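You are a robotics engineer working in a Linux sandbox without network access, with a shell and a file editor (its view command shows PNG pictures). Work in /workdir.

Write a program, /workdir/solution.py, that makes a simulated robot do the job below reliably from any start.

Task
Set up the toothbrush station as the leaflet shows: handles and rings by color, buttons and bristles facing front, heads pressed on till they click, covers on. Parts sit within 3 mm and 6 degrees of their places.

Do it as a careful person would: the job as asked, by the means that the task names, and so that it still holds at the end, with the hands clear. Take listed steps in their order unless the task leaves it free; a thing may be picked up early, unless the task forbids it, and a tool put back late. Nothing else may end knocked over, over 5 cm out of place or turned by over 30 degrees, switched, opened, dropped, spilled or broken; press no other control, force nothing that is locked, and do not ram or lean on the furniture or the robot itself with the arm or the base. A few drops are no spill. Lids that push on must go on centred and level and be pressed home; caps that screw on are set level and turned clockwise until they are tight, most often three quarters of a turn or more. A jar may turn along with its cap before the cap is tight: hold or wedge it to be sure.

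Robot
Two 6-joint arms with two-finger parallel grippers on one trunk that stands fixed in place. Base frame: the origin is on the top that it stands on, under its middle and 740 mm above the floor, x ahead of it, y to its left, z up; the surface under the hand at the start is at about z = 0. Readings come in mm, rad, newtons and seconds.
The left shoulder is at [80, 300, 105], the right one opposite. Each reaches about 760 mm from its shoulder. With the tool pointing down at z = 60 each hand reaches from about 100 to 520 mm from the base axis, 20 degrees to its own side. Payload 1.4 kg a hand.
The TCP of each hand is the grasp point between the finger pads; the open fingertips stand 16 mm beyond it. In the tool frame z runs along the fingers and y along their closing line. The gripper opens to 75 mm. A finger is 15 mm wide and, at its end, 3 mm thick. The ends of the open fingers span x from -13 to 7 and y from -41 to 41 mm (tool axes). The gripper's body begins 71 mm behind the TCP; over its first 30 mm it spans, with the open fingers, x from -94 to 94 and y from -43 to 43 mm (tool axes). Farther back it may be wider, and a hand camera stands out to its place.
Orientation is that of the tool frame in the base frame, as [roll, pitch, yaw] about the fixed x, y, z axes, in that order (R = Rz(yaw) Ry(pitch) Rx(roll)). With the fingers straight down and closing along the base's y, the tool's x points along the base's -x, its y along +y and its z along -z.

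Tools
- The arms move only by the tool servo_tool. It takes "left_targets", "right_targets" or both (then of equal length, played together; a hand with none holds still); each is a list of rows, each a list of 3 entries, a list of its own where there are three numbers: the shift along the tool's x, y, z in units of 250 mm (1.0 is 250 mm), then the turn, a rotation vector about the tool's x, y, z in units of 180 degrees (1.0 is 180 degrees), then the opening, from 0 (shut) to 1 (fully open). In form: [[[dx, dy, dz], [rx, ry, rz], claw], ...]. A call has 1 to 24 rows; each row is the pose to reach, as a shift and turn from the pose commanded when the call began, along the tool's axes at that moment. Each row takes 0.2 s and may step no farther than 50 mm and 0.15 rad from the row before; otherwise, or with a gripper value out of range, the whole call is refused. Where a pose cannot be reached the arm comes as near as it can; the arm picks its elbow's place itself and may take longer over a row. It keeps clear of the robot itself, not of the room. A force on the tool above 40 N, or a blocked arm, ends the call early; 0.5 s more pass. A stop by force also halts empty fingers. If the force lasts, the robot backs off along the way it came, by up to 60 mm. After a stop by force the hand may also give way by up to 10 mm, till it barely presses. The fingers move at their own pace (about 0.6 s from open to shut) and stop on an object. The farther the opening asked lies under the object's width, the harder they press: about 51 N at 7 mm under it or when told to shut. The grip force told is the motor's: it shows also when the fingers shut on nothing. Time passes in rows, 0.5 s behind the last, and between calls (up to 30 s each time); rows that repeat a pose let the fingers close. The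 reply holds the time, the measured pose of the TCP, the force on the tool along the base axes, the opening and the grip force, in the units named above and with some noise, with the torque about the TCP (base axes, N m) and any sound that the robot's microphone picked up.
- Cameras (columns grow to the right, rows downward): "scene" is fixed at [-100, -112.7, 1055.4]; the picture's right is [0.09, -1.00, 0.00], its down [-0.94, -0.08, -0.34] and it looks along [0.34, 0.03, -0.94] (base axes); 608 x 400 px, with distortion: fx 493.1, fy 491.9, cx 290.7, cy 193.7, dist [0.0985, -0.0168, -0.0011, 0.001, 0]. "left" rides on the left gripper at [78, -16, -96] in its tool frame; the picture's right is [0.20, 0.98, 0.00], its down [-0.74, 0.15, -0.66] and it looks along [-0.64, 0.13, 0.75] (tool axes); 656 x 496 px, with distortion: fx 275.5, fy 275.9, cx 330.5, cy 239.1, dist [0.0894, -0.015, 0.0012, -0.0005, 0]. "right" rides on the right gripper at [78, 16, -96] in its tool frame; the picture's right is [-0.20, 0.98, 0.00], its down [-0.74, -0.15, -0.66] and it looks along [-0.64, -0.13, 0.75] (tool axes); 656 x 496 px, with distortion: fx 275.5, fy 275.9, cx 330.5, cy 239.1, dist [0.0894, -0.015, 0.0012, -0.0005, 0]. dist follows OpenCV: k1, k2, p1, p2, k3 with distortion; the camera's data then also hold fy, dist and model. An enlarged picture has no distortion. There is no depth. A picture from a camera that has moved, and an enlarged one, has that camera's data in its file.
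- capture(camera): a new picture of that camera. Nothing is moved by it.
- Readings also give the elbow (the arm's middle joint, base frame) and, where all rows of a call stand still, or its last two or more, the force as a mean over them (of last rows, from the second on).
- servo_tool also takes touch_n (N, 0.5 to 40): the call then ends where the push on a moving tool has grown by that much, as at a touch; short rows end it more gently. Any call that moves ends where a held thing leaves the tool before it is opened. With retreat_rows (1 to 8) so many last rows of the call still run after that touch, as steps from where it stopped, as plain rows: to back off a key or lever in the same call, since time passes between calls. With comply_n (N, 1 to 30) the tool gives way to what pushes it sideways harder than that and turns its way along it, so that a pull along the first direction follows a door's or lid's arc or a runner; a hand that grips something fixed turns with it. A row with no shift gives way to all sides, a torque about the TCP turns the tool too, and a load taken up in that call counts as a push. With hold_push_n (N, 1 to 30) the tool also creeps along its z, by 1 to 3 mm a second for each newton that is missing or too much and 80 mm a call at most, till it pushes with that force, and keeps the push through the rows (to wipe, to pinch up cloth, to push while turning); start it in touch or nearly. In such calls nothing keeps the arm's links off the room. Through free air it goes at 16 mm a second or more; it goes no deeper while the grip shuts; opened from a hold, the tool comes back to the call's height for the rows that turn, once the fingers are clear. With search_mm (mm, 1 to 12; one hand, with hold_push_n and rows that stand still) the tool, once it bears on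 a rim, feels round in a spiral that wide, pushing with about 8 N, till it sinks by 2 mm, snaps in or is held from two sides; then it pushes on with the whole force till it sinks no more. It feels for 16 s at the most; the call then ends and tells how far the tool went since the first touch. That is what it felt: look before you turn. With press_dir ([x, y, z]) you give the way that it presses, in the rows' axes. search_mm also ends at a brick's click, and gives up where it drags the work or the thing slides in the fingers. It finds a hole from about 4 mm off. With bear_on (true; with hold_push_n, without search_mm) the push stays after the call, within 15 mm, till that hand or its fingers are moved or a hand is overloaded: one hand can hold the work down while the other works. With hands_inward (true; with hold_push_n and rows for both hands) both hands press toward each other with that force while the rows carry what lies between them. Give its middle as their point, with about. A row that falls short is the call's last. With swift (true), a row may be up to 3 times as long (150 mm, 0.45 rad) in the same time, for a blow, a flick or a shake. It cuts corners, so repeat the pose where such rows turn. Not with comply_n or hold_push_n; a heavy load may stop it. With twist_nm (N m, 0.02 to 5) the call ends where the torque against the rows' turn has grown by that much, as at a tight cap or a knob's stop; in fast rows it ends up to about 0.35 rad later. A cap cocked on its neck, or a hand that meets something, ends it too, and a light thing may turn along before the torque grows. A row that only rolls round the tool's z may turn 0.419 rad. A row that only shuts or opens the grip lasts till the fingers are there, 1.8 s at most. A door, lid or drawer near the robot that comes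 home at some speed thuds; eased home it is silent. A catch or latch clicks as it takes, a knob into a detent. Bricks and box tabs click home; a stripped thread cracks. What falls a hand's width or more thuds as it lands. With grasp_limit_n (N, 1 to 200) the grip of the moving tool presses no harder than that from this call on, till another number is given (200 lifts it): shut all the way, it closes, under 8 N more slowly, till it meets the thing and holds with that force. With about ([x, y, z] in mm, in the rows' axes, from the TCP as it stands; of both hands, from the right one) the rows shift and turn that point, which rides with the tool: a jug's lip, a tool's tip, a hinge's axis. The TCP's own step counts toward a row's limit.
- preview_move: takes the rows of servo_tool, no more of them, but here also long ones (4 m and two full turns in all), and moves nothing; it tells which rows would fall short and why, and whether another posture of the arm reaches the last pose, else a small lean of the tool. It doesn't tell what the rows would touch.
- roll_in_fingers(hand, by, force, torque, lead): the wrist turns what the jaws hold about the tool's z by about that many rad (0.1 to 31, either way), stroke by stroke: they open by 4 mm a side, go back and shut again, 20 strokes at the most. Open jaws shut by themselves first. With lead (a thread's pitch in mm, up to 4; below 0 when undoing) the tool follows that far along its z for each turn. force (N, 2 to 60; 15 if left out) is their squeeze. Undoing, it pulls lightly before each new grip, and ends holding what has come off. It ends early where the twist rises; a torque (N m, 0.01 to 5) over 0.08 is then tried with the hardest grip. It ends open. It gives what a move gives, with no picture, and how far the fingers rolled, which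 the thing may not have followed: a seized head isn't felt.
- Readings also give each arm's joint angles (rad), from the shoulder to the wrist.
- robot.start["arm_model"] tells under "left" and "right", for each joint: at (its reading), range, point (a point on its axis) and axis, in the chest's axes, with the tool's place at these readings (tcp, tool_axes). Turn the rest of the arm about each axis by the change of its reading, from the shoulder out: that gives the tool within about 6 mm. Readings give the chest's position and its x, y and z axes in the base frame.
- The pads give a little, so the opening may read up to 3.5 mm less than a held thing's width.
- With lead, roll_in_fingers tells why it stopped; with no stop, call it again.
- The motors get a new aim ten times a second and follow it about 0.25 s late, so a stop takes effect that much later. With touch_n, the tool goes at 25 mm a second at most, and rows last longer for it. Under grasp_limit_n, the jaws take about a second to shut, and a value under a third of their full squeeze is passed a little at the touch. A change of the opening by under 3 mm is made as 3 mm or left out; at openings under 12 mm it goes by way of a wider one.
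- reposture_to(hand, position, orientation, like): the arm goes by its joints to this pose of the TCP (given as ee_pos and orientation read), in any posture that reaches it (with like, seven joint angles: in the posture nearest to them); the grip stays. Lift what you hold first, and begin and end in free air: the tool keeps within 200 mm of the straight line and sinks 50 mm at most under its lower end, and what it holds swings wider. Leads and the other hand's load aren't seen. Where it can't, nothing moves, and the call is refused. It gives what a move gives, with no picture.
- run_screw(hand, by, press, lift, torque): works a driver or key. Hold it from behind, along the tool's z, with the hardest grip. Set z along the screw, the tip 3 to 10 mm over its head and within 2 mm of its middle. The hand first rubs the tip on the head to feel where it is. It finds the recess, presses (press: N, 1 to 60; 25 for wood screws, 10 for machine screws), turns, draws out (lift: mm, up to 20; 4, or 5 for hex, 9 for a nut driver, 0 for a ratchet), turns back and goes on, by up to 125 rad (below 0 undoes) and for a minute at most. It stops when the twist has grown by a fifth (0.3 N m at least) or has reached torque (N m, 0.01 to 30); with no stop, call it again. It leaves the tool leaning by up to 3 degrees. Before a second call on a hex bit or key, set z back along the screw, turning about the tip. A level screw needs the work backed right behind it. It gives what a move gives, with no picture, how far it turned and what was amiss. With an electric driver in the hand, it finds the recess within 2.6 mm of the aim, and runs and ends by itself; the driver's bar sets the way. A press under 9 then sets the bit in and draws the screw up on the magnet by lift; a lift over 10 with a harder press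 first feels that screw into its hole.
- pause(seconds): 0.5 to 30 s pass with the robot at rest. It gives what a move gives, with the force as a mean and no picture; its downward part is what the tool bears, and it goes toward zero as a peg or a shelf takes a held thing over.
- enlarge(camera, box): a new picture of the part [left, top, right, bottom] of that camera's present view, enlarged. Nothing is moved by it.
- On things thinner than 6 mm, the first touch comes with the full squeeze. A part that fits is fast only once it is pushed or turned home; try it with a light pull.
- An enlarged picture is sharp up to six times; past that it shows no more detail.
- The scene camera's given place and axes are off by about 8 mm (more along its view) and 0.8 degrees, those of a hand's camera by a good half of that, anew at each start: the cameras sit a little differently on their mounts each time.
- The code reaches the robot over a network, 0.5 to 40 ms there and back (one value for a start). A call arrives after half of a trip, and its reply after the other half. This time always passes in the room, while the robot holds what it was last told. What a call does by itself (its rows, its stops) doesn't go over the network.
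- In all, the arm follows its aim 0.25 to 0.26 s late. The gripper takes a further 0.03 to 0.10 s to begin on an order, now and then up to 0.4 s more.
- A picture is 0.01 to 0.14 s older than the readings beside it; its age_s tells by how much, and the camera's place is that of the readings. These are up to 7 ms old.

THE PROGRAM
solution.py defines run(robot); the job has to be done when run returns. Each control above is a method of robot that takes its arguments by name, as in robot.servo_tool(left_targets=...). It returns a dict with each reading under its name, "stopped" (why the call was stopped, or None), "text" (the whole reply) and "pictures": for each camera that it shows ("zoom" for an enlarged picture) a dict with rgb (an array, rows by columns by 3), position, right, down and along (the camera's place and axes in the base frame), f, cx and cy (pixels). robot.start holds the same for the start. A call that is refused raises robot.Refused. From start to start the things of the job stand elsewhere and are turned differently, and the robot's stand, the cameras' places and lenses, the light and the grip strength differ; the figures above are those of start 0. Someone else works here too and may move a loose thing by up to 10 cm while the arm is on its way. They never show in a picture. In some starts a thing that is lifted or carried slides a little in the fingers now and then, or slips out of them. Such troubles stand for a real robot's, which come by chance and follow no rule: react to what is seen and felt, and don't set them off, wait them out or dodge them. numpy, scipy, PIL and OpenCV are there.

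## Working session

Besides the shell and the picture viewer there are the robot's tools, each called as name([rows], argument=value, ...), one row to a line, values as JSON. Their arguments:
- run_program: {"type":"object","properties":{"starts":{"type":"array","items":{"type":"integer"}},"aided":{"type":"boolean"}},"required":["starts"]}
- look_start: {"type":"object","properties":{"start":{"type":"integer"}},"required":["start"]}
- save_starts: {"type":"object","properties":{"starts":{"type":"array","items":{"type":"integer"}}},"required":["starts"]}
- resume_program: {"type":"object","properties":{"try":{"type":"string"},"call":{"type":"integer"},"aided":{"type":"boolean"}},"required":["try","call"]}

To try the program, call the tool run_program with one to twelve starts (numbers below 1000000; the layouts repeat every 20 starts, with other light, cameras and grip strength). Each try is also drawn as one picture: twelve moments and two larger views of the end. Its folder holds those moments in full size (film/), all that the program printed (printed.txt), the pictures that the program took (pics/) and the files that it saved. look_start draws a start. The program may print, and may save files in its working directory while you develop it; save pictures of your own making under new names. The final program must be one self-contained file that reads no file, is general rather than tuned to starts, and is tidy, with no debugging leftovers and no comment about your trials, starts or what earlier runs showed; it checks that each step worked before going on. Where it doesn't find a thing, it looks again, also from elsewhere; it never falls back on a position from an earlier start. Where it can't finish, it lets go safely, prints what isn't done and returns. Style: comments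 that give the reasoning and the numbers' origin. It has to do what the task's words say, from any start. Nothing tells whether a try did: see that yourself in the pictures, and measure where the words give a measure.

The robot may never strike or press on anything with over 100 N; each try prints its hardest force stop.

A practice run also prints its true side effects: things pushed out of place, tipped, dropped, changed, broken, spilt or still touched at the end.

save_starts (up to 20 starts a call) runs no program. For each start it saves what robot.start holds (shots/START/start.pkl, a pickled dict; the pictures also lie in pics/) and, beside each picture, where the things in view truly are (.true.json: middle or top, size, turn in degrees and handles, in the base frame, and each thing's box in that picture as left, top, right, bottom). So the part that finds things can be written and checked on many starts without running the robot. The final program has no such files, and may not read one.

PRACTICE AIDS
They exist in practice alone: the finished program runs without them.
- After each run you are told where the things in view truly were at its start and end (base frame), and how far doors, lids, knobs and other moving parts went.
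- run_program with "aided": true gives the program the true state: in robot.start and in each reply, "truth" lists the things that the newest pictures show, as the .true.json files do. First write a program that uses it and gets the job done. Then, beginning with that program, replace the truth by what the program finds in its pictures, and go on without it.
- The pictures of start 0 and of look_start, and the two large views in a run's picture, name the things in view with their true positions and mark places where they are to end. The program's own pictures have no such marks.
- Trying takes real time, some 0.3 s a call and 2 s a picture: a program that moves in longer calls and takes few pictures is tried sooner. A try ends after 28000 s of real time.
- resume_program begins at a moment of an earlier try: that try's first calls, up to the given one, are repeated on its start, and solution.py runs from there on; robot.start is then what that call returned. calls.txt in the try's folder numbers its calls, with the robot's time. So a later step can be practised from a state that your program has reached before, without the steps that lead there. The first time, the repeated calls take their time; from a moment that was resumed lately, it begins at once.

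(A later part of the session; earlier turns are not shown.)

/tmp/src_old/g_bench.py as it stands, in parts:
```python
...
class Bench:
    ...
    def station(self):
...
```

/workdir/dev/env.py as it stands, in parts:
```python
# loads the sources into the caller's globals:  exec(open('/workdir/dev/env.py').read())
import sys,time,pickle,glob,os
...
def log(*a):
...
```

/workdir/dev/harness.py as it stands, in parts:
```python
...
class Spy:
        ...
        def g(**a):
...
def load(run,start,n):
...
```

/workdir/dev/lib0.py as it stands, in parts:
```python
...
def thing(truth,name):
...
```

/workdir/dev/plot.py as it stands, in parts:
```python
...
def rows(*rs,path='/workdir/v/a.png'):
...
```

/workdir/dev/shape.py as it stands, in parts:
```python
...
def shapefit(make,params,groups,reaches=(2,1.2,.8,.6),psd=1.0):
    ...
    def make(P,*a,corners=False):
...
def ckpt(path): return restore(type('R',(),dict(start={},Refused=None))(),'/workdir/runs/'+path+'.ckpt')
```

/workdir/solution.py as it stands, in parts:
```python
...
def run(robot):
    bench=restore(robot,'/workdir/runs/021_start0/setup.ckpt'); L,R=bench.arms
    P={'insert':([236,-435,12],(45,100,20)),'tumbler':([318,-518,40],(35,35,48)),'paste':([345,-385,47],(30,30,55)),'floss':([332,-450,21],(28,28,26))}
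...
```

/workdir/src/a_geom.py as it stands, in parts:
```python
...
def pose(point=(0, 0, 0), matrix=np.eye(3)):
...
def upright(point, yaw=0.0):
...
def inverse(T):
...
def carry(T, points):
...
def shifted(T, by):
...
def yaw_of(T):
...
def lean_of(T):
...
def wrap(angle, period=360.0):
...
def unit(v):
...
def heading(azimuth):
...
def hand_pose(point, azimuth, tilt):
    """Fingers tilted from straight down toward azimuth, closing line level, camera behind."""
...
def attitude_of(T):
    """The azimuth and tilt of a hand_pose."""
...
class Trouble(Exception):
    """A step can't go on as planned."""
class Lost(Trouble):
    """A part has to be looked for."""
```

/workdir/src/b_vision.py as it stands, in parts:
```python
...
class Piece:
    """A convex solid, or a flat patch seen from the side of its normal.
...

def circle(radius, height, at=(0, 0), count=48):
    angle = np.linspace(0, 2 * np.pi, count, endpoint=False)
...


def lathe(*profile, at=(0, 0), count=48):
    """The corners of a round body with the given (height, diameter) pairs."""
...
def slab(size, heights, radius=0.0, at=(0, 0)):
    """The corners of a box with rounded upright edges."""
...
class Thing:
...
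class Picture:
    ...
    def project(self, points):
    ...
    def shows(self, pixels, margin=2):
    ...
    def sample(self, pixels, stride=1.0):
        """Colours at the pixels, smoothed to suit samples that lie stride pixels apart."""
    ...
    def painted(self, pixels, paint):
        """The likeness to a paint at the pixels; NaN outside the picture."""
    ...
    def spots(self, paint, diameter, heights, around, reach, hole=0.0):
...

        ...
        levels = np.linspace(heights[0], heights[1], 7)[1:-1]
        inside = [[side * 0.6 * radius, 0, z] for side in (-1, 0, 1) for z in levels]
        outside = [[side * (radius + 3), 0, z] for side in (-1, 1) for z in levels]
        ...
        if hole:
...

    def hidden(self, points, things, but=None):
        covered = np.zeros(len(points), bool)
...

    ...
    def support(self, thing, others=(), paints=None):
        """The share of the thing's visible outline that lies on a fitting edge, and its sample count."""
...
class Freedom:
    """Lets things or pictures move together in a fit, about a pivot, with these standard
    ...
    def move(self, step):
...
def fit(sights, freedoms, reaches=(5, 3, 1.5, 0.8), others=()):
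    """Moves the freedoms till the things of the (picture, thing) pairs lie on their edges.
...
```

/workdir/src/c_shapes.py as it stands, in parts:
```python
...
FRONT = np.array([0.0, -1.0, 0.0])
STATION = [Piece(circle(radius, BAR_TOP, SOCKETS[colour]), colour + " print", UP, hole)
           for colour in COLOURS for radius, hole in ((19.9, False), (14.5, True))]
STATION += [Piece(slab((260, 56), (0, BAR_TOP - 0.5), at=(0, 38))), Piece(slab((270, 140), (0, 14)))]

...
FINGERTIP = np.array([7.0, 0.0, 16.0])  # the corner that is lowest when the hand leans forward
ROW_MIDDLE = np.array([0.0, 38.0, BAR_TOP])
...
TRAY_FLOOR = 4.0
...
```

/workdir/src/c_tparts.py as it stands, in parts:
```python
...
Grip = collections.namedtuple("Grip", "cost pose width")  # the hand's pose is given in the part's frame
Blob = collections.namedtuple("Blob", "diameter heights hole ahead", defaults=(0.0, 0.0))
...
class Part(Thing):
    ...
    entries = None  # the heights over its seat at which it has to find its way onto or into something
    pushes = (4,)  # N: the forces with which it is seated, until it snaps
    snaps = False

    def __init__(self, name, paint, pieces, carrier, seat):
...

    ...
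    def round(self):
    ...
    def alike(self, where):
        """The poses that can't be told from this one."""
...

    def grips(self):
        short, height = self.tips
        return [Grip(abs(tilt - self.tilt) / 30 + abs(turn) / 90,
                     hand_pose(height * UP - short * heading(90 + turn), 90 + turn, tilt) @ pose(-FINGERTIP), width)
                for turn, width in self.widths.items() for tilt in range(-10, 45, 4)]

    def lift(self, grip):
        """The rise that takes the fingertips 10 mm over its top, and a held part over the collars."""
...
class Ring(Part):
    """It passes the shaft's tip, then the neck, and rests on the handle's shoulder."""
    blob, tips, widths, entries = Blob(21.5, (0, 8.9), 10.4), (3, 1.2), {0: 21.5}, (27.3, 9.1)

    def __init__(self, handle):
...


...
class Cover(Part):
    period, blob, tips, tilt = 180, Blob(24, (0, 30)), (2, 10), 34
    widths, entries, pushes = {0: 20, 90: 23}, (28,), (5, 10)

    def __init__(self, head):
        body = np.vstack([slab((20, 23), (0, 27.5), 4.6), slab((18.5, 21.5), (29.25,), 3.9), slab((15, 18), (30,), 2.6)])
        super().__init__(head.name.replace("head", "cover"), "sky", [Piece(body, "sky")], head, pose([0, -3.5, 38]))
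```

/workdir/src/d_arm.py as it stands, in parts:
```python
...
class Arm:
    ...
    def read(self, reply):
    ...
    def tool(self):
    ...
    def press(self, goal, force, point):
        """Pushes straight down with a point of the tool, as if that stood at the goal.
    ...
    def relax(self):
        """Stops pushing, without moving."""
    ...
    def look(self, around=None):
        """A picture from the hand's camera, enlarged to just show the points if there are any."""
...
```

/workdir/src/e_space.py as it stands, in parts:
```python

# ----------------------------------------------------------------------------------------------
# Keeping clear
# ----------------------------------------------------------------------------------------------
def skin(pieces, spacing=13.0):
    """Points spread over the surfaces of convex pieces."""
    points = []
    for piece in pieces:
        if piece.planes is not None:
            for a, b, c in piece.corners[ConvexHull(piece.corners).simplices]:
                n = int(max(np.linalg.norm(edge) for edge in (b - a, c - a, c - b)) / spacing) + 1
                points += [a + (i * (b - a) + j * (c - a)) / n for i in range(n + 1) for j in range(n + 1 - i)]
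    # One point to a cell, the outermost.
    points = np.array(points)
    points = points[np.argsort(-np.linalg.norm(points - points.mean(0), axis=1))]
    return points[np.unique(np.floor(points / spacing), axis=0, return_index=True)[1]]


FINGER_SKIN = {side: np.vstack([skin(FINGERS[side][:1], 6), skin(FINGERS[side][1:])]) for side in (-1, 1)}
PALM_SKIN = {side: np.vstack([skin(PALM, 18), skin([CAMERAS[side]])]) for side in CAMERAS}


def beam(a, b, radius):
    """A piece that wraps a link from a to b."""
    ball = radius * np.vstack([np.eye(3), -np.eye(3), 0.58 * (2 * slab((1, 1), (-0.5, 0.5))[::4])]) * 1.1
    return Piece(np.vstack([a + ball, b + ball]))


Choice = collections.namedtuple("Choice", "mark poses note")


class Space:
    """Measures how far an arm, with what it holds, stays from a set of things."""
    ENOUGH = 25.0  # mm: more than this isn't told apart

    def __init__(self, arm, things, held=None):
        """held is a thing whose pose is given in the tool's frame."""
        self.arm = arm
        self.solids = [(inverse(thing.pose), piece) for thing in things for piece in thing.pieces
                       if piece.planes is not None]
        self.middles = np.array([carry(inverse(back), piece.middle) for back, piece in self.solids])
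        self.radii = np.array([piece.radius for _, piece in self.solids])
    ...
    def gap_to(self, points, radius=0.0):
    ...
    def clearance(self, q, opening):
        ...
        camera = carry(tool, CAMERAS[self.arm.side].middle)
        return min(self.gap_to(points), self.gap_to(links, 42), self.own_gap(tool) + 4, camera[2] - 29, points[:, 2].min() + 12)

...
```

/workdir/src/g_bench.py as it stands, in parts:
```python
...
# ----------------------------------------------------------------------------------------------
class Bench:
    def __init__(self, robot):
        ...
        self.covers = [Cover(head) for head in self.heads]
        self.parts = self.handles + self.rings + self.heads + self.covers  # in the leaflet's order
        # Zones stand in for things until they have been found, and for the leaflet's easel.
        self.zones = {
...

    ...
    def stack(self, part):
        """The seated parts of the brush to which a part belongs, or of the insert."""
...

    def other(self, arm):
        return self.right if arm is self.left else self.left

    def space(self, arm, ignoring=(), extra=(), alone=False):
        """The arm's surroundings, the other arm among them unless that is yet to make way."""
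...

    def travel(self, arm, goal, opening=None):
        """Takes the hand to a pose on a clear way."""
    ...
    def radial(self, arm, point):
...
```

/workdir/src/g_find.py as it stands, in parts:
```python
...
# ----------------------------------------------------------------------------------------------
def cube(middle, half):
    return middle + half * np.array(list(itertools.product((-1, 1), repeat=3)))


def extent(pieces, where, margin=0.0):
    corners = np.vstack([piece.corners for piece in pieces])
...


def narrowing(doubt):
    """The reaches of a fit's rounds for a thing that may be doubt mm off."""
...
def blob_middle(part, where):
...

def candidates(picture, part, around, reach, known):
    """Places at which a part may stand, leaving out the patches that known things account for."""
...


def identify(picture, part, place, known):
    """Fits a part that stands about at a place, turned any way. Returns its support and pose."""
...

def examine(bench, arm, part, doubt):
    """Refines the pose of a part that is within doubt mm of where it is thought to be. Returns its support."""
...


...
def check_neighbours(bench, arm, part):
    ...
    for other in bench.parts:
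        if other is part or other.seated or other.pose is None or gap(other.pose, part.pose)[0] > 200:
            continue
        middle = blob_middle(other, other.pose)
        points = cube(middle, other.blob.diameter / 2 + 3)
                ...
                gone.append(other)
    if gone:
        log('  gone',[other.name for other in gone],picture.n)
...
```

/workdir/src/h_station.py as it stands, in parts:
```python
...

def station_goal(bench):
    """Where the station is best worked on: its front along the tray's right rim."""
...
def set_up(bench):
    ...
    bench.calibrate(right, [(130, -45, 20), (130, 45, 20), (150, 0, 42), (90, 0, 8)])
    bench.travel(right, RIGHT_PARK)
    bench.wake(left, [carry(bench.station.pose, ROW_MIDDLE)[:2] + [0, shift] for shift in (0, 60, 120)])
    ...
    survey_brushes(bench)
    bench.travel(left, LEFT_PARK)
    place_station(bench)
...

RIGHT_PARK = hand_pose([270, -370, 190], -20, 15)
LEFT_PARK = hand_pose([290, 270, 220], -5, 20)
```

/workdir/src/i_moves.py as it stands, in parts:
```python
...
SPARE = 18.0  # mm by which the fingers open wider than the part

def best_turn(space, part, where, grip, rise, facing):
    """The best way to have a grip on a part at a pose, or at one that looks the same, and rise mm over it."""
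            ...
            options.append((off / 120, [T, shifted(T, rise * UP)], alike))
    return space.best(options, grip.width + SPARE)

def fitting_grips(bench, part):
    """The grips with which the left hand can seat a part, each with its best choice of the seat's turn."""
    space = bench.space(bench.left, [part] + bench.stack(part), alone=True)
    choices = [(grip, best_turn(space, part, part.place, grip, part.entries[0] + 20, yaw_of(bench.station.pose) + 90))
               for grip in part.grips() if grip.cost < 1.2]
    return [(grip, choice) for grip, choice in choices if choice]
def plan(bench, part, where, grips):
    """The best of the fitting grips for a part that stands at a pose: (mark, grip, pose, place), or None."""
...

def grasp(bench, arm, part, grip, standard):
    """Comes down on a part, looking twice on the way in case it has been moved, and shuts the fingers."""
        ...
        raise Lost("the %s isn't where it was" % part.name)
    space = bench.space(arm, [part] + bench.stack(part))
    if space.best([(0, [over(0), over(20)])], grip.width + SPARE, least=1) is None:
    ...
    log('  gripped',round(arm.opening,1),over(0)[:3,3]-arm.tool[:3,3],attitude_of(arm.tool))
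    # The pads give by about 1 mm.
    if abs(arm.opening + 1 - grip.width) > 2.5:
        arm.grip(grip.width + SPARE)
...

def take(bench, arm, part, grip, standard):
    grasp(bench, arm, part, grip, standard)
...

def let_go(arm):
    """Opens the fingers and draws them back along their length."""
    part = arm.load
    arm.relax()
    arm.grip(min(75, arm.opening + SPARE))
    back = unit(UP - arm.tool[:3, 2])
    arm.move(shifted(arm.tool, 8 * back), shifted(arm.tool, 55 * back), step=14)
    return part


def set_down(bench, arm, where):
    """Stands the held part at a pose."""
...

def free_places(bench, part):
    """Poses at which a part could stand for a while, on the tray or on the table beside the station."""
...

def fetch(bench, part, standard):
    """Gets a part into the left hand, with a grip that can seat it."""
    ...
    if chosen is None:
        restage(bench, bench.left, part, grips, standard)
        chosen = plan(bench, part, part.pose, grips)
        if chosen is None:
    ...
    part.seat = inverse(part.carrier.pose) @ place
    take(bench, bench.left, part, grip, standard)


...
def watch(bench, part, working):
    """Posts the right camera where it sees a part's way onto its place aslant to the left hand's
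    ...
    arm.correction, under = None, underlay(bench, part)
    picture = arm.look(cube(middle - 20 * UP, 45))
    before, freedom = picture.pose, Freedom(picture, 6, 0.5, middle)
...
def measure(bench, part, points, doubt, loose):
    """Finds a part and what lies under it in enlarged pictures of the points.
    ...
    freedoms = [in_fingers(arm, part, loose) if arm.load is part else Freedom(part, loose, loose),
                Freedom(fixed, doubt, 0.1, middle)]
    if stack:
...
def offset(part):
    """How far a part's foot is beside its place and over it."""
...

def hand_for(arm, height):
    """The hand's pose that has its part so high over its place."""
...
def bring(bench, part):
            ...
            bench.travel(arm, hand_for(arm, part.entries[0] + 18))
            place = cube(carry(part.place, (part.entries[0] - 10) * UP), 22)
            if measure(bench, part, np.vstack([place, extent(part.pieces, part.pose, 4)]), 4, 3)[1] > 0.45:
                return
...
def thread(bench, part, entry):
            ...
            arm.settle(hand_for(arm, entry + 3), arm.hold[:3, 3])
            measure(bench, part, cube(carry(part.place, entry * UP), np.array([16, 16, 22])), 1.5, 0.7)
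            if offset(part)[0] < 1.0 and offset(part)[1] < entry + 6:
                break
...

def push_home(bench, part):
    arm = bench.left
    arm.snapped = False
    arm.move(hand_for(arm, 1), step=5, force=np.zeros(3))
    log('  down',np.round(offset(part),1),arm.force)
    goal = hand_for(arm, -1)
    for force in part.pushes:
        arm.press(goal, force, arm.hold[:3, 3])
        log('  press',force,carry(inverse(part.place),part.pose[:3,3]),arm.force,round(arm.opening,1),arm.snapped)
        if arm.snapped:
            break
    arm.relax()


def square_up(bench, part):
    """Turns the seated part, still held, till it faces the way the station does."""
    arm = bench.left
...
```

View /workdir/v/a.png

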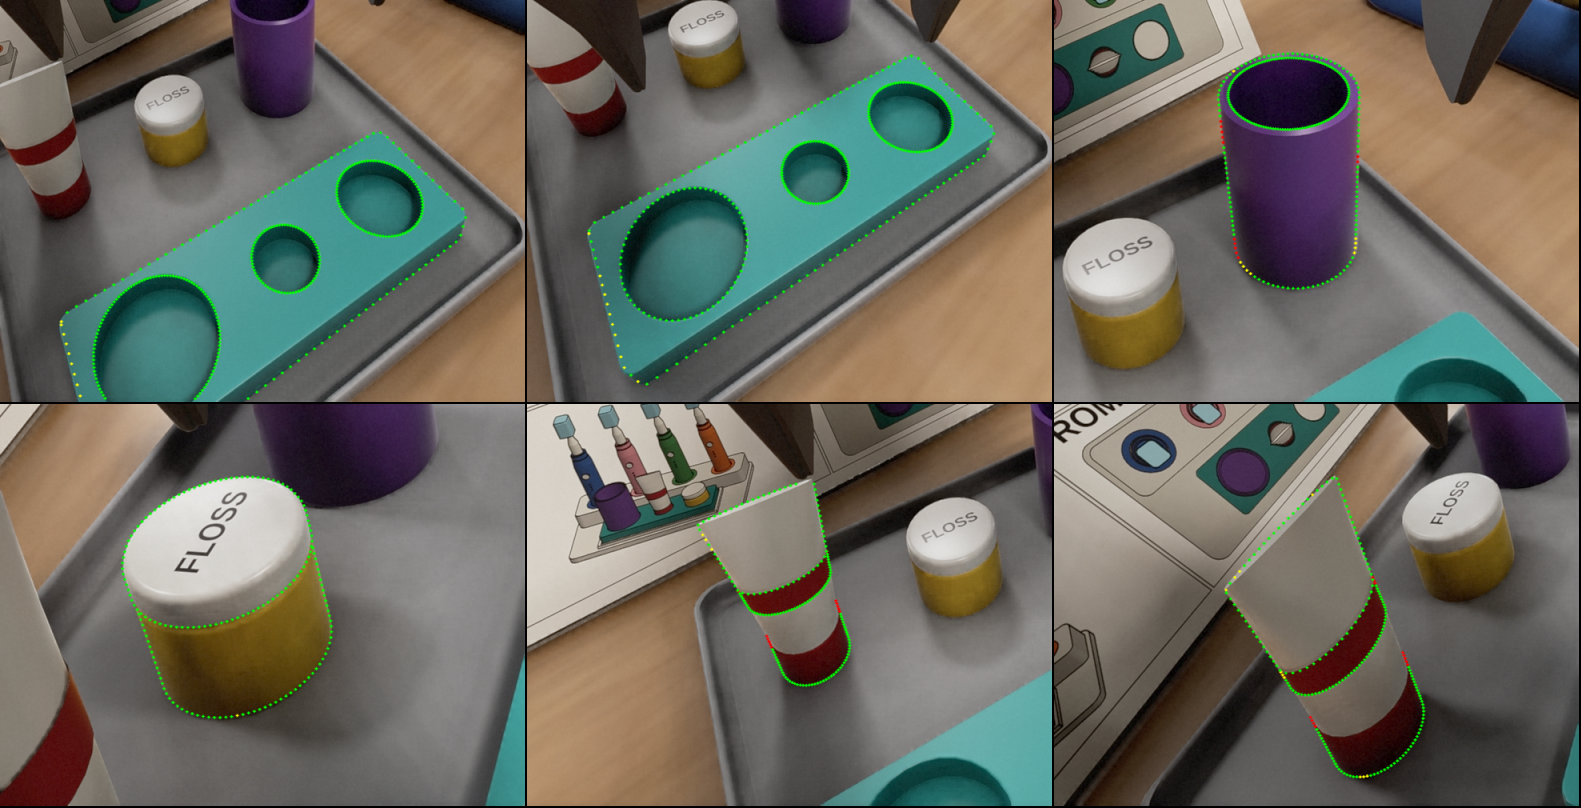

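```bash
cd /workdir; cat > /tmp/a.py <<'EOF'
exec(open('/workdir/dev/env.py').read())
from plot import *
def tp(p,k,h):
    t=[t for t in load(22,0,76).truth if k in t['name']][0]; return upright(np.array(t['centre'])-h/2*UP,t['yaw'])
def groups(make,P,key,h,ns):
    G=[]
    for n in ns:
        p=load(22,0,n); t=Thing(make(P),tp(p,key,h)@pose([0,9,0]))
        fit([(p,t)],[Freedom(t,(10,10,1),(1,1,2))],(9,6,4,2.5,1.5,1)); G.append(dict(pics=[p],pose=t.pose,sd=(5,1)))
    return G
def oval(P,h):
    s=(h-P.h1)/(86-P.h1); return circle(.5,h)*[P.d1+s*(39-P.d1),P.d1+s*(P.t-P.d1),1]
@maker
def pas(P): return [(lathe((0,P.d-2),(1,P.d),(P.h1,P.d)),'red'),(np.vstack([oval(P,P.h1),oval(P,P.a)]),'white'),(np.vstack([oval(P,P.a),oval(P,P.b)]),'red'),(np.vstack([oval(P,P.b),oval(P,86)]),'white')]
P=dict(d=27.5,d1=27.5,h1=18,a=42,b=53,t=4); G=groups(pas,P,'paste',86,(78,84,90,96,102)); shapefit(pas,P,G,reaches=(3,2,1.2,.8),psd=3)
print([ (g['pose'][:3,3],round(yaw_of(g['pose'])),round(g['pics'][0].support(g['thing'])[0],2)) for g in G])
# pocket depth: contrast along the floor circles
for n,cp,T in pickle.load(open('/tmp/gi.pkl','rb')):
    p=load(22,0,n); p.pose=cp; sc=[]
    for z in np.arange(1,12,.5):
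        v=[]
        for x,d in ((-56,49.3),(5,29.6),(59.5,39.7)):
            a=carry(T,circle(d/2-.5,z,(x,0))); b=carry(T,circle(d/2,z+.7,(x,0))); far=(a-a.mean(0))@unit((a.mean(0)-p.eye)*[1,1,0])>d/4
            v.append(np.abs(p.sample(p.project(a[far]))-p.sample(p.project(b[far]))).mean())
        sc.append(np.mean(v))
    print(n,'floor z',np.arange(1,12,.5)[np.argmax(sc)])
B=ckpt('021_start0/setup'); ims=[]
def top(p,T,z,c,half,px=10):
    xs=np.arange(c[0]-half[0],c[0]+half[0],1/px); ys=np.arange(c[1]+half[1],c[1]-half[1],-1/px); X,Y=np.meshgrid(xs,ys)
    v=p.sample(p.project(carry(T,np.stack([X,Y,0*X+z],-1))))[...,::-1]; im=(np.clip((v-v.mean())/v.std()/5+.5,0,1)*255).astype(np.uint8).copy()
    for x in range(int(xs[0]),int(xs[-1])+1): u=int((x-xs[0])*px); cv2.line(im,(u,0),(u,14 if x%5==0 else 6),(0,0,255)); x%5 or cv2.putText(im,str(x),(u-8,26),0,.33,(0,0,255))
    for y in range(int(ys[-1]),int(ys[0])+1): v=int((ys[0]-y)*px); cv2.line(im,(0,v),(14 if y%5==0 else 6,v),(0,0,255)); y%5 or cv2.putText(im,str(y),(16,v+4),0,.33,(0,0,255))
    return im
R=[]
for w in (105,109):
    p=load(22,0,w); t=Thing(STATION,B.station.pose); fit([(p,t)],[Freedom(t,5,(.3,.3,1),carry(t.pose,ROW_MIDDLE))],(6,4,2,1,1)); print(p.support(t),carry(inverse(t.pose),p.eye))
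    R.append([top(load(22,0,w+1+(x>0)),t.pose,13,(x,y),(14,14)) for x in (-86,86) for y in (-2,-58)])
rows(*R)
EOF
python3 /tmp/a.py
```

```text
d=27.32±0.08  d1=26.93±0.10  h1=20.66±0.09  a=41.86±0.17  b=52.59±0.22  t=5.71±0.53
[(array([ 353.69, -385.56,    2.91]), -101, 0.95), (array([ 353.87, -386.16,    2.67]), -101, 0.94), (array([ 356.87, -385.48,    2.84]), -103, 0.85), (array([ 353.09, -384.89,    3.19]), -100, 0.93), (array([ 355.69, -385.73,    2.02]), -100, 0.9)]
76 floor z 5.0
82 floor z 4.5
88 floor z 4.5
94 floor z 5.0
(0.9478672742843628, 211) [  25.52 -146.48  198.51]
(0.980861246585846, 209) [  81.02 -139.17  143.53]
```

View /workdir/v/a.png

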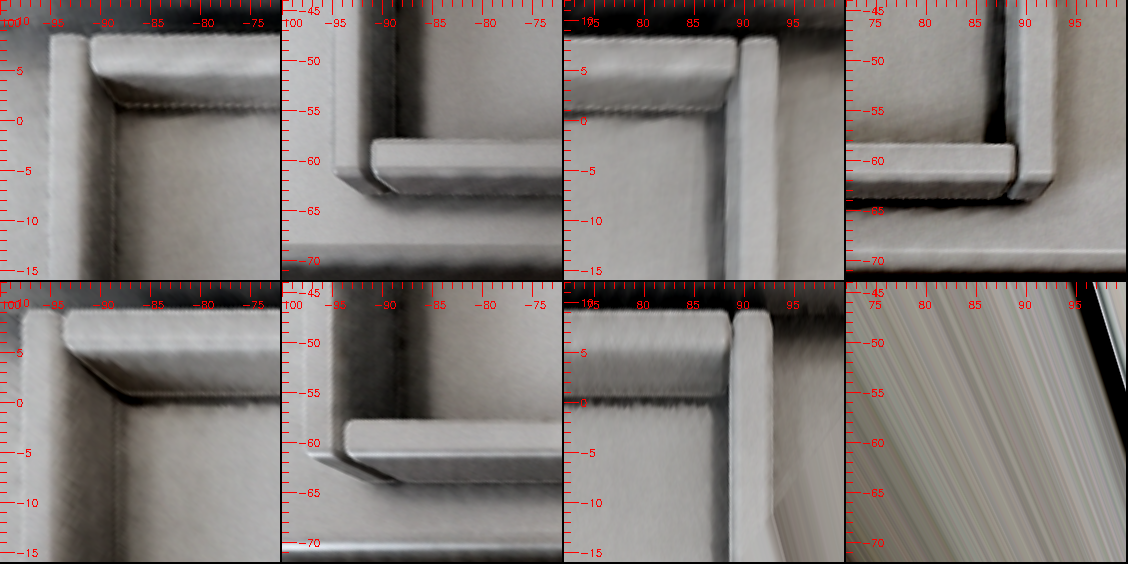

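```bash
cd /workdir
python3 - <<'EOF'
def sub(path,a,b,count=1):
    s=open(path).read(); assert a in s,(path,a); open(path,'w').write(s.replace(a,b,count))
P='src/c_tparts.py'
sub(P,'''    pushes = (4,)  # N: the forces with which it is seated, until it snaps
    snaps = False
''','''    slack = 0.9  # mm that it may be off centre at the last entry
    pushes = (5,)  # N: the forces with which it is seated, one after the other
    snaps = False
    spare = 8.0  # mm by which the fingers open to let it go
''')
sub(P,'''    def grips(self):
        short, height = self.tips
        return [Grip(abs(tilt - self.tilt) / 30 + abs(turn) / 90,
                     hand_pose(height * UP - short * heading(90 + turn), 90 + turn, tilt) @ pose(-FINGERTIP), width)
                for turn, width in self.widths.items() for tilt in range(-10, 45, 4)]
''','''    def grips(self, centre=(0, 0)):
        short, height = self.tips
        return [Grip(abs(tilt - self.tilt) / 30 + abs(turn) / 90,
                     hand_pose([*centre, height] - short * heading(90 + turn), 90 + turn, tilt) @ pose(-FINGERTIP), width)
                for turn, width in self.widths.items() for tilt in range(-10, 47, 4)]

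    def view(self, height):
        """Points, in the frame of its place, round what has to be seen when its foot is so high."""
        return cube(height * UP, np.array([self.blob.diameter / 2 + 9] * 2 + [22]))

    def guesses(self, picture, around, reach):
        """For each patch of its paint in a picture, the poses that it may have there."""
        diameter, heights, hole, ahead = self.blob
        turns = sorted(range(30 - self.period // 2, self.period // 2 + 1, 30), key=abs)[:7] if not self.round else [0]
        for _, place in picture.spots(self.paint, diameter, np.add(heights, TRAY_FLOOR), around, reach, hole)[:12]:
            toward = np.degrees(np.arctan2(*(place - picture.eye)[1::-1])) - 90
            yield [upright(place + TRAY_FLOOR * UP, toward + turn) @ pose(-ahead * FRONT) for turn in turns]
''')
sub(P,'''    blob, tips, widths, entries = Blob(21.5, (0, 8.9), 10.4), (3, 1.2), {0: 21.5}, (27.3, 9.1)
''','''    blob, tips, widths = Blob(21.5, (0, 8.9), 10.4), (3, 1.2), {0: 21.5}
    entries, slack = (27.3, 9.1), 0.7
''')
sub(P,'''(28,), (5, 10)''','''(26.5,), (6,)''')
sub(P,'pose([0, -3.5, 38]))','pose([-0.2, -3.5, 39.8]))'.replace('-0.2','0'))
open(P,'a').write('''

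class Insert(Part):
    """Its sides can't be gripped so near the brushes: the fingers go into two pockets and take the
    wall between them, which their edges meet 2 mm before their faces would."""
    period, blob, tips, tilt = 360, Blob(58.7, (0, 16)), (2.7, 7), 34
    widths, entries, slack = {0: 25.3, 180: 25.3}, (5,), 0.7
    POCKETS = {"tumbler": (-56.0, 49.3), "toothpaste": (5.0, 29.6), "floss": (59.5, 39.7)}  # x, diameter

    def __init__(self, station):
        pieces = [Piece(slab((174.6, 58.7), (0, 16), 4.7), "teal")]
        pieces += [Piece(circle(diameter / 2, 16, (x, 0)), "teal", UP, hole=True) for x, diameter in self.POCKETS.values()]
        super().__init__("drip insert", "teal", pieces, station, pose([0, -29.6, 12]))

    def grips(self):
        return super().grips((-20.1, 0))

    def view(self, height):
        return cube(np.array([0, 28, 16]), np.array([110, 60, 14]))

    def guesses(self, picture, around, reach):
        for place, axis, length, width in picture.patches(self.paint, TRAY_FLOOR + 12, around, reach + 90):
            if 150 < length < 210 and 45 < width < 90:
                yield [upright(place + TRAY_FLOOR * UP, axis + turn) for turn in (0, 180)]


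class Sundry(Part):
    """What stands in the insert. These are hollow or soft, and get a light grip."""
    entries, squeeze, tilt, spare = (11.5,), 14, 34, 6.0

    def __init__(self, name, paint, pieces, insert):
        super().__init__(name, paint, pieces, insert, pose([Insert.POCKETS[name][0], 0, 4.5]))


class Tumbler(Sundry):
    blob, tips, widths = Blob(47, (0, 72)), (0, 42), {0: 47.8}

    def __init__(self, insert):
        super().__init__("tumbler", "purple", [Piece(lathe((0, 43.5), (1.3, 46), (71.4, 48), (72.1, 46.6)), "purple"),
                                               Piece(circle(20.6, 72.1), "purple", UP, hole=True)], insert)


class Paste(Sundry):
    """It stands on its cap, and flattens from there to its crimp."""
    period, blob, tips, widths = 180, Blob(27.3, (0, 20.7)), (0, 58), {0: 38.5}

    def __init__(self, insert):
        def section(height):
            share = (height - 20.7) / 65.3
            return circle(0.5, height) * [26.9 + 12.1 * share, 26.9 - 21.2 * share, 1]

        pieces = [Piece(lathe((0, 25.3), (1, 27.3), (20.7, 27.3)), "red")]
        pieces += [Piece(np.vstack([section(low), section(high)]), paint)
                   for low, high, paint in ((20.7, 41.9, "white"), (41.9, 52.6, "red"), (52.6, 86, "white"))]
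        super().__init__("toothpaste", "red", pieces, insert)


class Floss(Sundry):
    blob, tips, widths, tilt = Blob(37.1, (0, 25.2)), (4, 24), {0: 38}, 38

    def __init__(self, insert):
        lid = lathe((25.2, 37), (25.7, 38), (31.7, 38), (33.3, 36.6), (34, 33.3))
        super().__init__("floss", "yellow", [Piece(lathe((0, 35.6), (0.8, 37.1), (25.2, 37.1)), "yellow"),
                                             Piece(lid, "white")], insert)
''')
sub('src/c_shapes.py','Piece(slab((270, 140), (0, 14)))]','''Piece(slab((270, 140), (0, 12)))]
STATION += [Piece(slab(size, (12, 17), at=at)) for size, at in  # the fence round the insert's place
            (((184, 3.5), (0, 2.7)), ((184, 3.5), (0, -61.9)), ((3.5, 68), (-90.3, -29.6)), ((3.5, 68), (90.3, -29.6)))]''')
# geometry helpers move up
s=open('src/g_find.py').read(); i=s.index('def cube'); j=s.index('def extent'); cube=s[i:j]; s=s[:i]+s[j:]
sub('src/b_vision.py','def circle(',cube+'def circle(')
i=s.index('def candidates'); j=s.index('def examine')
s=s[:i]+'''def identify(picture, part, poses, known):
    """Fits a part from each of the poses in turn. Returns the best support and pose."""
    best = 0.0, None
    for i, where in enumerate(poses):
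        seen = Thing(part.pieces, where)
        fit([(picture, seen)], [Freedom(seen, (8, 8, 2), (0.6, 0.6, 15))], narrowing(part.blob.diameter / 2.6), known)
        share, count = picture.support(seen, known)
        if share > best[0] and count > 35:
            best = share, seen.pose
        if best[0] > 0.9 or (i > 1 and best[0] < 0.25):
            break
    return best


def scan(bench, arm, wanted, around, reach, standard=0.62, picture=None):
    """Looks for parts from where the arm stands: patches of their paint in a wide picture, each then
    checked in an enlarged one. Returns the parts that weren't found."""
    picture, missing, tried = picture or arm.look(), list(wanted), set()
    for part in wanted:
        known = [thing for thing in bench.things if thing not in missing]
        others = [thing for thing in known if isinstance(thing, Part)]

        def unexplained(poses):
            middle = blob_middle(part, poses[0])
            return ((type(part), part.paint, *middle) not in tried and not picture.hidden(middle[None], others)[0]
                    and all(np.linalg.norm((other.pose[:3, 3] - middle)[:2]) > 15 for other in others))

        for poses in itertools.islice(filter(unexplained, part.guesses(picture, around, reach)), 4):
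            tried.add((type(part), part.paint, *blob_middle(part, poses[0])))
            close = arm.look(extent(part.pieces, poses[0], 14))
            share, where = identify(close, part, poses, known)
            log('  scan',part.name,poses[0][:2,3],round(share,2),where is not None and (where[:3,3],round(yaw_of(where))),close.n)
            if share > standard:
                part.pose = where
                missing.remove(part)
                break
    return missing


def search(bench, part, standard):
    """Finds a part anew: from over the place where it was last seen, then from round about."""
    last = part.pose[:3, 3] * [1, 1, 0] if part.pose is not None else bench.home_of(part)
    arm = bench.nearer(last)
    bench.make_way(arm)
    ahead = unit(last - arm.chain.base)
    for forth, aside, turn in ((25, 0, 0), (25, -70, -25), (25, 70, 25), (110, 0, 0), (-60, 0, 35), (25, 0, -60),
                               (25, 0, 60)):
        point = last + forth * ahead + aside * np.cross(UP, ahead) + 20 * UP
        if bench.view(arm, point, 110 + part.height / 2, bench.radial(arm, point) + turn, 18):
            if not scan(bench, arm, [part], last, 170, standard):
                return
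    raise Lost("the %s can't be found" % part.name)


'''+s[j:]
s=s.replace("gap(other.pose, part.pose)[0] > 200:\n            continue","gap(other.pose, part.pose)[0] > 200:\n            continue")
i=s.index('        middle = blob_middle(other'); j=s.index('    if gone:')
s=s[:i]+'''        middle, half = blob_middle(other, other.pose), other.blob.diameter / 2
        points = np.vstack([cube(middle, half + 3), middle])
        rest = [thing for thing in bench.parts if thing is not other and thing.pose is not None]
        if picture.shows(picture.project(points), 10).all() and not picture.hidden(points, rest).any():
            # Allowing for the arm's errors, some of its paint has to show within 10 mm.
            probes = middle + np.array(list(itertools.product((-10, -5, 0, 5, 10), repeat=3)))
            if np.nanmean(picture.painted(picture.project(probes), other.paint)) < 0.03:
                gone.append(other)
'''+s[j:]
open('src/g_find.py','w').write(s)

V='src/b_vision.py'
sub(V,'''        inside = [[side * 0.6 * radius, 0, z] for side in (-1, 0, 1) for z in levels]''',
'''        inside = [[x * radius, y * radius, z] for x, y in ((-0.6, -0.8), (0, -1), (0.6, -0.8)) for z in levels]''')
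sub(V,'''    def hidden(self''','''    def patches(self, paint, height, around, reach):
        """The patches of a paint, laid on a level plane: (middle, yaw of the long side, length, width),
        the largest first."""
        steps = np.arange(-reach, reach, 1.5)
        grid = np.stack(np.meshgrid(around[0] + steps, around[1] + steps, [height]), -1)[:, :, 0]
        mask = (np.nan_to_num(self.painted(self.project(grid), paint)) > 0.5).astype(np.uint8)
        mask = cv2.morphologyEx(mask, cv2.MORPH_OPEN, np.ones((2, 2), np.uint8))
        outlines = cv2.findContours(mask, cv2.RETR_EXTERNAL, cv2.CHAIN_APPROX_SIMPLE)[0]
        for outline in sorted(outlines, key=cv2.contourArea, reverse=True):
            middle, size, angle = cv2.minAreaRect(outline)
            yield (np.r_[around[:2] + 1.5 * np.array(middle) - reach, 0], angle + 90 * (size[0] < size[1]),
                   1.5 * max(size), 1.5 * min(size))

    def hidden(self''')
sub('src/e_space.py','camera[2] - 29','camera[2] - 40')
B='src/g_bench.py'
sub(B,'''        self.parts = self.handles + self.rings + self.heads + self.covers  # in the leaflet's order
''','''        insert = Insert(self.station)
        self.sundries = [insert, Tumbler(insert), Paste(insert), Floss(insert)]
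        self.parts = self.handles + self.rings + self.heads + self.covers + self.sundries  # in the leaflet's order
''')
sub(B,'''    def space(self''','''    def nearer(self, point):
        """The arm that serves a place: the row of brushes parts their grounds."""
        return self.right if point[1] < carry(self.station.pose, ROW_MIDDLE)[1] - 20 else self.left

    def home_of(self, part):
        """The middle of the ground on which to begin looking for a part that hasn't been seen yet."""
        return SUNDRIES_GROUND if part in self.sundries else carry(self.tray.pose, [0, -100, 0])

    def make_way(self, arm):
        """Parks the other arm if it is on this arm's ground."""
        other = self.other(arm)
        if self.nearer(other.tool[:3, 3] - 30 * heading(-90 if arm is self.right else 90)) is arm:
            self.travel(other, PARKS[other.side])

    def space(self''')
sub(B,'''class Bench:''','''PARKS = {"left": hand_pose([290, 270, 220], -5, 20), "right": hand_pose([270, -370, 190], -20, 15)}
SUNDRIES_GROUND = np.array([285.0, -470.0, 0.0])  # the right half of the table, within the right arm's reach


class Bench:''')
H='src/h_station.py'
s=open(H).read(); s=s[:s.index('\n\nRIGHT_PARK =')].replace('RIGHT_PARK','PARKS["right"]').replace('LEFT_PARK','PARKS["left"]')
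s=s.replace('''def station_goal''','''def survey_sundries(bench):
    arm = bench.right
    for shift, turn in (((15, 20), 0), ((15, -80), 0), ((0, 70), -35), ((40, -20), 35), ((0, -140), 25)):
        missing = [part for part in bench.sundries if part.pose is None]
        point = SUNDRIES_GROUND + [*shift, 30]
        if missing and bench.view(arm, point, 165, bench.radial(arm, point) + turn, 16):
            scan(bench, arm, missing, SUNDRIES_GROUND, 210)
    if all(part.pose is not None for part in bench.sundries):
        del bench.zones["sundries"]


def station_goal''')
s=s.replace('''    bench.travel(right, PARKS["right"])
    del bench''','''    survey_sundries(bench)
    del bench''')
open(H,'w').write(s)

M='src/i_moves.py'
s=open(M).read().replace('RIGHT_PARK','PARKS["right"]')
s=s.replace('''def best_turn(space, part, where, grip, rise, facing):''','''def best_turn(space, part, where, grip, rise, facing, spare=SPARE):''').replace("return space.best(options, grip.width + SPARE)","return space.best(options, grip.width + spare)")
s=s.replace('''    space = bench.space(bench.left, [part] + bench.stack(part), alone=True)
    choices = [(grip, best_turn(space, part, part.place, grip, part.entries[0] + 20, yaw_of(bench.station.pose) + 90))
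''','''    space, facing = bench.space(bench.left, bench.touching(part), alone=True), yaw_of(bench.station.pose) + 90
    choices = [(grip, best_turn(space, part, part.place, grip, part.entries[0] + 20, facing, part.spare))
''')
s=s.replace("space = bench.space(arm, [part] + bench.stack(part))","space = bench.space(arm, bench.touching(part) if engaged(part) else [part])")
s=s.replace('''    # The pads give by about 1 mm.
    if abs(arm.opening + 1 - grip.width) > 2.5:''','''    # The pads give by up to 3.5 mm.
    if not -4 < arm.opening - grip.width < 2:''')
s=s.replace('''    arm.grip(min(75, arm.opening + SPARE))
    back = unit(UP - arm.tool[:3, 2])
    arm.move(shifted(arm.tool, 8 * back), shifted(arm.tool, 55 * back), step=14)
    return part
''','''    arm.grip(arm.opening + 1 + spare)
    # Out of the insert's pockets the way is straight up.
    first, back = shifted(arm.tool, 12 * UP), unit(UP - arm.tool[:3, 2])
    arm.move(first, shifted(first, 45 * back), step=12)
''').replace('''def let_go(arm):
    """Opens the fingers and draws them back along their length."""
    part = arm.load
''','''def let_go(arm, spare):
    """Opens the fingers by so many mm and draws them away."""
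''').replace("    let_go(arm)\n    part.pose = upright","    let_go(arm, 14)\n    part.pose = upright")
i=s.index('def free_places'); j=s.index('def fetch')
s=s[:i]+'''def free_places(bench, arm, part):
    """Poses at which a part could stand for a while, the handiest for this arm and the left one first."""
    others = bench.space(bench.left, [part], alone=True)
    points = skin(part.pieces, 9)
    row = carry(bench.station.pose, ROW_MIDDLE)[1]
    spots = [np.array([x, y, 0.0]) for x in range(215, 450, 22) for y in np.arange(row - 45, row + 400, 22)]
    # 280 mm from its shoulder an arm has the most ways to grip.
    spots.sort(key=lambda spot: sum((np.linalg.norm(spot - each.chain.base) - 280) ** 2 for each in (arm, bench.left))
               + (spot[0] - 320) ** 2)
    for spot in spots:
        x, y, _ = carry(inverse(bench.tray.pose), spot)
        floor = TRAY_FLOOR if abs(x) < 123 and -211 < y < 35 else 0.0
        for yaw in range(0, part.period, 30):
            where = upright(spot + floor * UP, yaw)
            if others.gap_to(carry(where, points)) > 12:
                yield where


def restage(bench, arm, part, grips, standard):
    """Has an arm stand a part where, and turned so that, the left hand can take it with a fitting grip."""
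    space, facing = bench.space(arm, [part], alone=True), bench.radial(arm, part.pose[:3, 3])
    picks = [(grip, best_turn(space, part, part.pose, grip, part.lift(grip), facing)) for grip in part.grips()]
    picks = sorted(((grip, here) for grip, here in picks if here), key=lambda entry: entry[0].cost - entry[1].mark)
    ways = []
    for where in free_places(bench, arm, part) if picks else ():
        facing = bench.radial(arm, where[:3, 3])
        puts = ((grip, here, best_turn(space, part, where, grip, 45, facing)) for grip, here in picks)
        grip, here, there = next((put for put in puts if put[2]), (None, None, None))
        onward = there and plan(bench, part, where, grips)
        if onward:
            ways.append((onward[0] + here.mark + there.mark - grip.cost, grip, here.note, there.note))
            if len(ways) == 12:
                break
    if not ways:
        raise Trouble("the %s can't be gripped where it stands" % part.name)
    _, grip, part.pose, where = max(ways, key=lambda way: way[0])
    log('  restage',arm.side,part.name,round(_,1),attitude_of(grip.pose),where[:3,3],yaw_of(where))
    bench.make_way(arm)
    take(bench, arm, part, grip, standard)
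    if arm is bench.right:
        bench.travel(bench.left, PARKS["left"])
    set_down(bench, arm, where)


'''+s[j:]
s=s.replace("        restage(bench, bench.left, part, grips, standard)\n","        restage(bench, bench.nearer(part.pose[:3, 3]), part, grips, standard)\n")
s=s.replace('''    take(bench, bench.left, part, grip, standard)
''','''    bench.make_way(bench.left)
    take(bench, bench.left, part, grip, standard)
''')
s=s.replace("Freedom(fixed, doubt, 0.1, middle)","Freedom(fixed, doubt, 0.4, middle)")
s=s.replace('''            place = cube(carry(part.place, (part.entries[0] - 10) * UP), 22)
''','''            place = carry(part.place, part.view(part.entries[0] - 10))
''')
s=s.replace("picture = arm.look(cube(middle - 20 * UP, 45))","picture = arm.look(np.vstack([cube(middle - 20 * UP, 45), carry(part.place, part.view(0))]))")
s=s.replace('''            measure(bench, part, cube(carry(part.place, entry * UP), np.array([16, 16, 22])), 1.5, 0.7)
            if offset(part)[0] < 1.0 and offset(part)[1] < entry + 6:''','''            measure(bench, part, carry(part.place, part.view(entry)), 1.5, 0.7)
            if astray(part) < (part.slack if entry == part.entries[-1] else 1.8) and offset(part)[1] < entry + 6:''')
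s=s.replace('''def hand_for''','''def astray(part):
    """The farthest that a corner of a part's foot is beside its place."""
    foot = part.pieces[0].corners[part.pieces[0].corners[:, 2] == 0]
    if part.round:
        return offset(part)[0]
    return np.linalg.norm((carry(inverse(part.place) @ part.pose, foot) - foot)[:, :2], axis=1).max()


def engaged(part):
    """Whether a part is on or in its place, if not yet home."""
    beside, over = offset(part)
    return beside < 8 and -8 < over < part.entries[0] + 1.5


def hand_for''')
i=s.index('def push_home'); j=s.index('def square_up')
s=s[:i]+'''def push_home(bench, part):
    """Lowers the threaded part and presses it, harder each time that it stops short of a snap."""
    arm, forces = bench.left, list(part.pushes)
    arm.snapped = False
    if not part.snaps:
        arm.move(hand_for(arm, 1), step=5, force=np.zeros(3))
    while forces and not arm.snapped:
        height = offset(part)[1]
        arm.press(hand_for(arm, max(height - 3, -1)), forces[0], arm.hold[:3, 3])
        log('  press',forces[0],carry(inverse(part.place),part.pose[:3,3]),arm.force,round(arm.opening,1),arm.snapped)
        if not 2 < offset(part)[1] < height - 2:
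            forces.pop(0)
    arm.relax()


'''+s[j:]
i=s.index('def square_up')
s=s[:i]+'''def askew(bench, part):
    return 0.0 if part.round else wrap(yaw_of(part.pose) - yaw_of(bench.station.pose), part.period)


def is_home(part):
    """Within 2 mm of the task's 3, and level with its place: an insert on its fence leans by 1.6 degrees or more."""
    beside, over = offset(part)
    return beside < 2.3 and over < 1.8 and lean_of(inverse(part.place) @ part.pose) < (1.3 if part.height < 20 and not part.round else 4.5)


def square_up(bench, part):
    """Turns the seated part, still held, till it faces the way the station does."""
    arm = bench.left
    for _ in range(3):
        log('  askew',round(askew(bench, part),1))
        if abs(askew(bench, part)) < 1.5:
            return
        turn = pose(part.pose[:3, 3]) @ upright((0, 0, 0), -askew(bench, part)) @ pose(-part.pose[:3, 3])
        arm.move(turn @ arm.tool, step=4, force=-2 * UP, point=arm.hold[:3, 3])
        measure(bench, part, whole(part), 1.5, 1)


def whole(part):
    return np.vstack([extent(part.pieces, part.pose, 8), carry(part.place, part.view(0))])


def seat(bench, part):
    """Fits the held part on its place and lets it go."""
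    arm = bench.left
    if not engaged(part):
        bring(bench, part)
    for attempt in range(3):
        if all(thread(bench, part, entry) for entry in part.entries
               if offset(part)[1] > entry - 3 or (attempt and entry == part.entries[-1] and not part.snaps)):
            push_home(bench, part)
            measure(bench, part, whole(part), 1.5, 2)
            if arm.snapped or is_home(part):
                square_up(bench, part)
                let_go(arm, part.spare)
                return
    arm.move(hand_for(arm, part.entries[0] + 18), step=8)
    raise Trouble("the %s doesn't go onto its place" % part.name)


def regrip(bench, part, standard):
    """Takes hold again of a part that is on its place but not right."""
    grips = fitting_grips(bench, part)
    if not grips:
        raise Trouble("the place of the %s is out of reach" % part.name)
    grip, there = max(grips, key=lambda entry: entry[1].mark - entry[0].cost)
    part.seat = inverse(part.carrier.pose) @ there.note
    part.pose = min(part.alike(part.pose), key=lambda where: gap(where, part.place)[1])
    watch(bench, part, part.pose @ grip.pose)
    grasp(bench, bench.left, part, grip, standard, part.spare + 4)


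def check(bench, part):
    """Looks whether a part that has been let go sits right."""
    share = measure(bench, part, whole(part), 2, 2)[0]
    if share < 0.5:
        raise Lost("the %s has left its place" % part.name)
    if not is_home(part) or abs(askew(bench, part)) > 4:
        raise Trouble("the %s doesn't sit right" % part.name)
    part.seated = True
'''
s=s.replace("def grasp(bench, arm, part, grip, standard):","def grasp(bench, arm, part, grip, standard, spare=SPARE):")
i=s.index('def grasp'); j=s.index('def take')
s=s[:i]+s[i:j].replace('grip.width + SPARE','grip.width + spare')+s[j:]
open(M,'w').write(s)
sub(B,'''    def other(self''','''    def touching(self, part):
        """A part and the things that the fingers come too near for a clearance check when they seat it."""
        return [part] + ([part.carrier] if part in self.sundries else self.stack(part))

    def other(self''')
open('src/j_job.py','w').write('''

# ----------------------------------------------------------------------------------------------
# The job
# ----------------------------------------------------------------------------------------------
def put_aside(bench, arm):
    """Stands whatever an arm holds on a free place."""
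    part = arm.load
    if part is not None:
        grip, space = Grip(0, inverse(arm.hold), arm.opening), bench.space(arm, [part])
        for where in free_places(bench, arm, part):
            there = best_turn(space, part, where, grip, 45, bench.radial(arm, where[:3, 3]))
            if there:
                return set_down(bench, arm, there.note)
        raise Trouble("there is no free place for the %s" % part.name)


def fit_part(bench, part):
    """Gets a part onto its place, whatever has to be done over again. Returns why it failed, or None."""
    lost, why = part.pose is None, None
    for attempt in range(7):
        # A part that is hard to make out in this light gets by with less support the next time.
        standard = 0.7 if attempt < 2 else 0.56
        try:
            for arm in bench.arms:
                put_aside(bench, arm)
            if lost:
                search(bench, part, standard - 0.05)
            lost = False
            (regrip if engaged(part) else fetch)(bench, part, standard)
            seat(bench, part)
            check(bench, part)
            return None
        except Trouble as trouble:
            lost, why = lost or isinstance(trouble, Lost), str(trouble)
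            log('  TROUBLE',why,getattr(bench.left.robot,'n',0))
    return why


def run(robot):
    bench = Bench(robot)
    set_up(bench)
    for part in bench.parts:
        fit_part(bench, part)
''')
EOF
cat > /tmp/a.py <<'EOF'
exec(open('/workdir/dev/env.py').read())
B=Bench(type('R',(),dict(start=pickle.load(open('shots/0/start.pkl','rb'))))())
for n in (75,81,87,93,99):
    p=load(22,0,n); print(n,[(part.name,[g[0][:2,3].round() for g in part.guesses(p,SUNDRIES_GROUND,210)][:3]) for part in B.sundries])
for n in (23,61):
    p=load(21,0,n); print(n,[(part.name,[g[0][:2,3].round() for g in part.guesses(p,(330,190),200)][:5]) for part in B.parts[:16:4]])
EOF
python3 /tmp/a.py | sed 's/array//g'
```

```text
75 [('drip insert', [([ 247., -436.])]), ('tumbler', [([ 330., -519.])]), ('toothpaste', [([ 391., -396.]), ([ 357., -386.])]), ('floss', [([ 343., -449.])])]
81 [('drip insert', [([ 250., -435.])]), ('tumbler', [([ 330., -519.]), ([ 391., -519.])]), ('toothpaste', [([ 411., -380.]), ([ 353., -386.])]), ('floss', [([ 343., -449.])])]
87 [('drip insert', [([ 249., -441.])]), ('tumbler', [([ 334., -529.])]), ('toothpaste', [([ 379., -416.]), ([ 361., -388.])]), ('floss', [([ 345., -452.])])]
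93 [('drip insert', [([ 247., -435.])]), ('tumbler', [([ 334., -522.])]), ('toothpaste', [([ 399., -382.]), ([ 355., -384.])]), ('floss', [([ 343., -449.])])]
99 [('drip insert', [([ 249., -443.])]), ('tumbler', [([ 330., -519.]), ([ 377., -549.])]), ('toothpaste', [([ 355., -386.]), ([ 389., -378.])]), ('floss', [([ 343., -449.])])]
23 [('blue handle', [([400., 168.]), ([442., 158.]), ([464., 152.]), ([494., 148.]), ([396., 390.])]), ('blue ring', [([420., 162.]), ([510., 160.]), ([470., 136.]), ([510., 126.]), ([480., 148.])]), ('head of the blue brush', [([351., 101.]), ([352., 162.]), ([350., 224.]), ([350., 286.]), ([356., 290.])]), ('cover of the blue brush', [([392.,  80.]), ([394., 154.]), ([392., 230.]), ([394., 300.])])]
61 [('blue handle', [([408., 164.]), ([474., 156.]), ([444., 160.]), ([522., 150.]), ([234., 378.])]), ('blue ring', [([286., 222.]), ([432., 164.]), ([452., 158.]), ([530., 166.]), ([226., 390.])]), ('head of the blue brush', [([349., 101.]), ([348., 163.]), ([238., 226.]), ([352., 225.]), ([347., 287.])]), ('cover of the blue brush', [([234., 224.]), ([234., 162.]), ([230., 268.]), ([252., 228.]), ([250., 158.])])]
```

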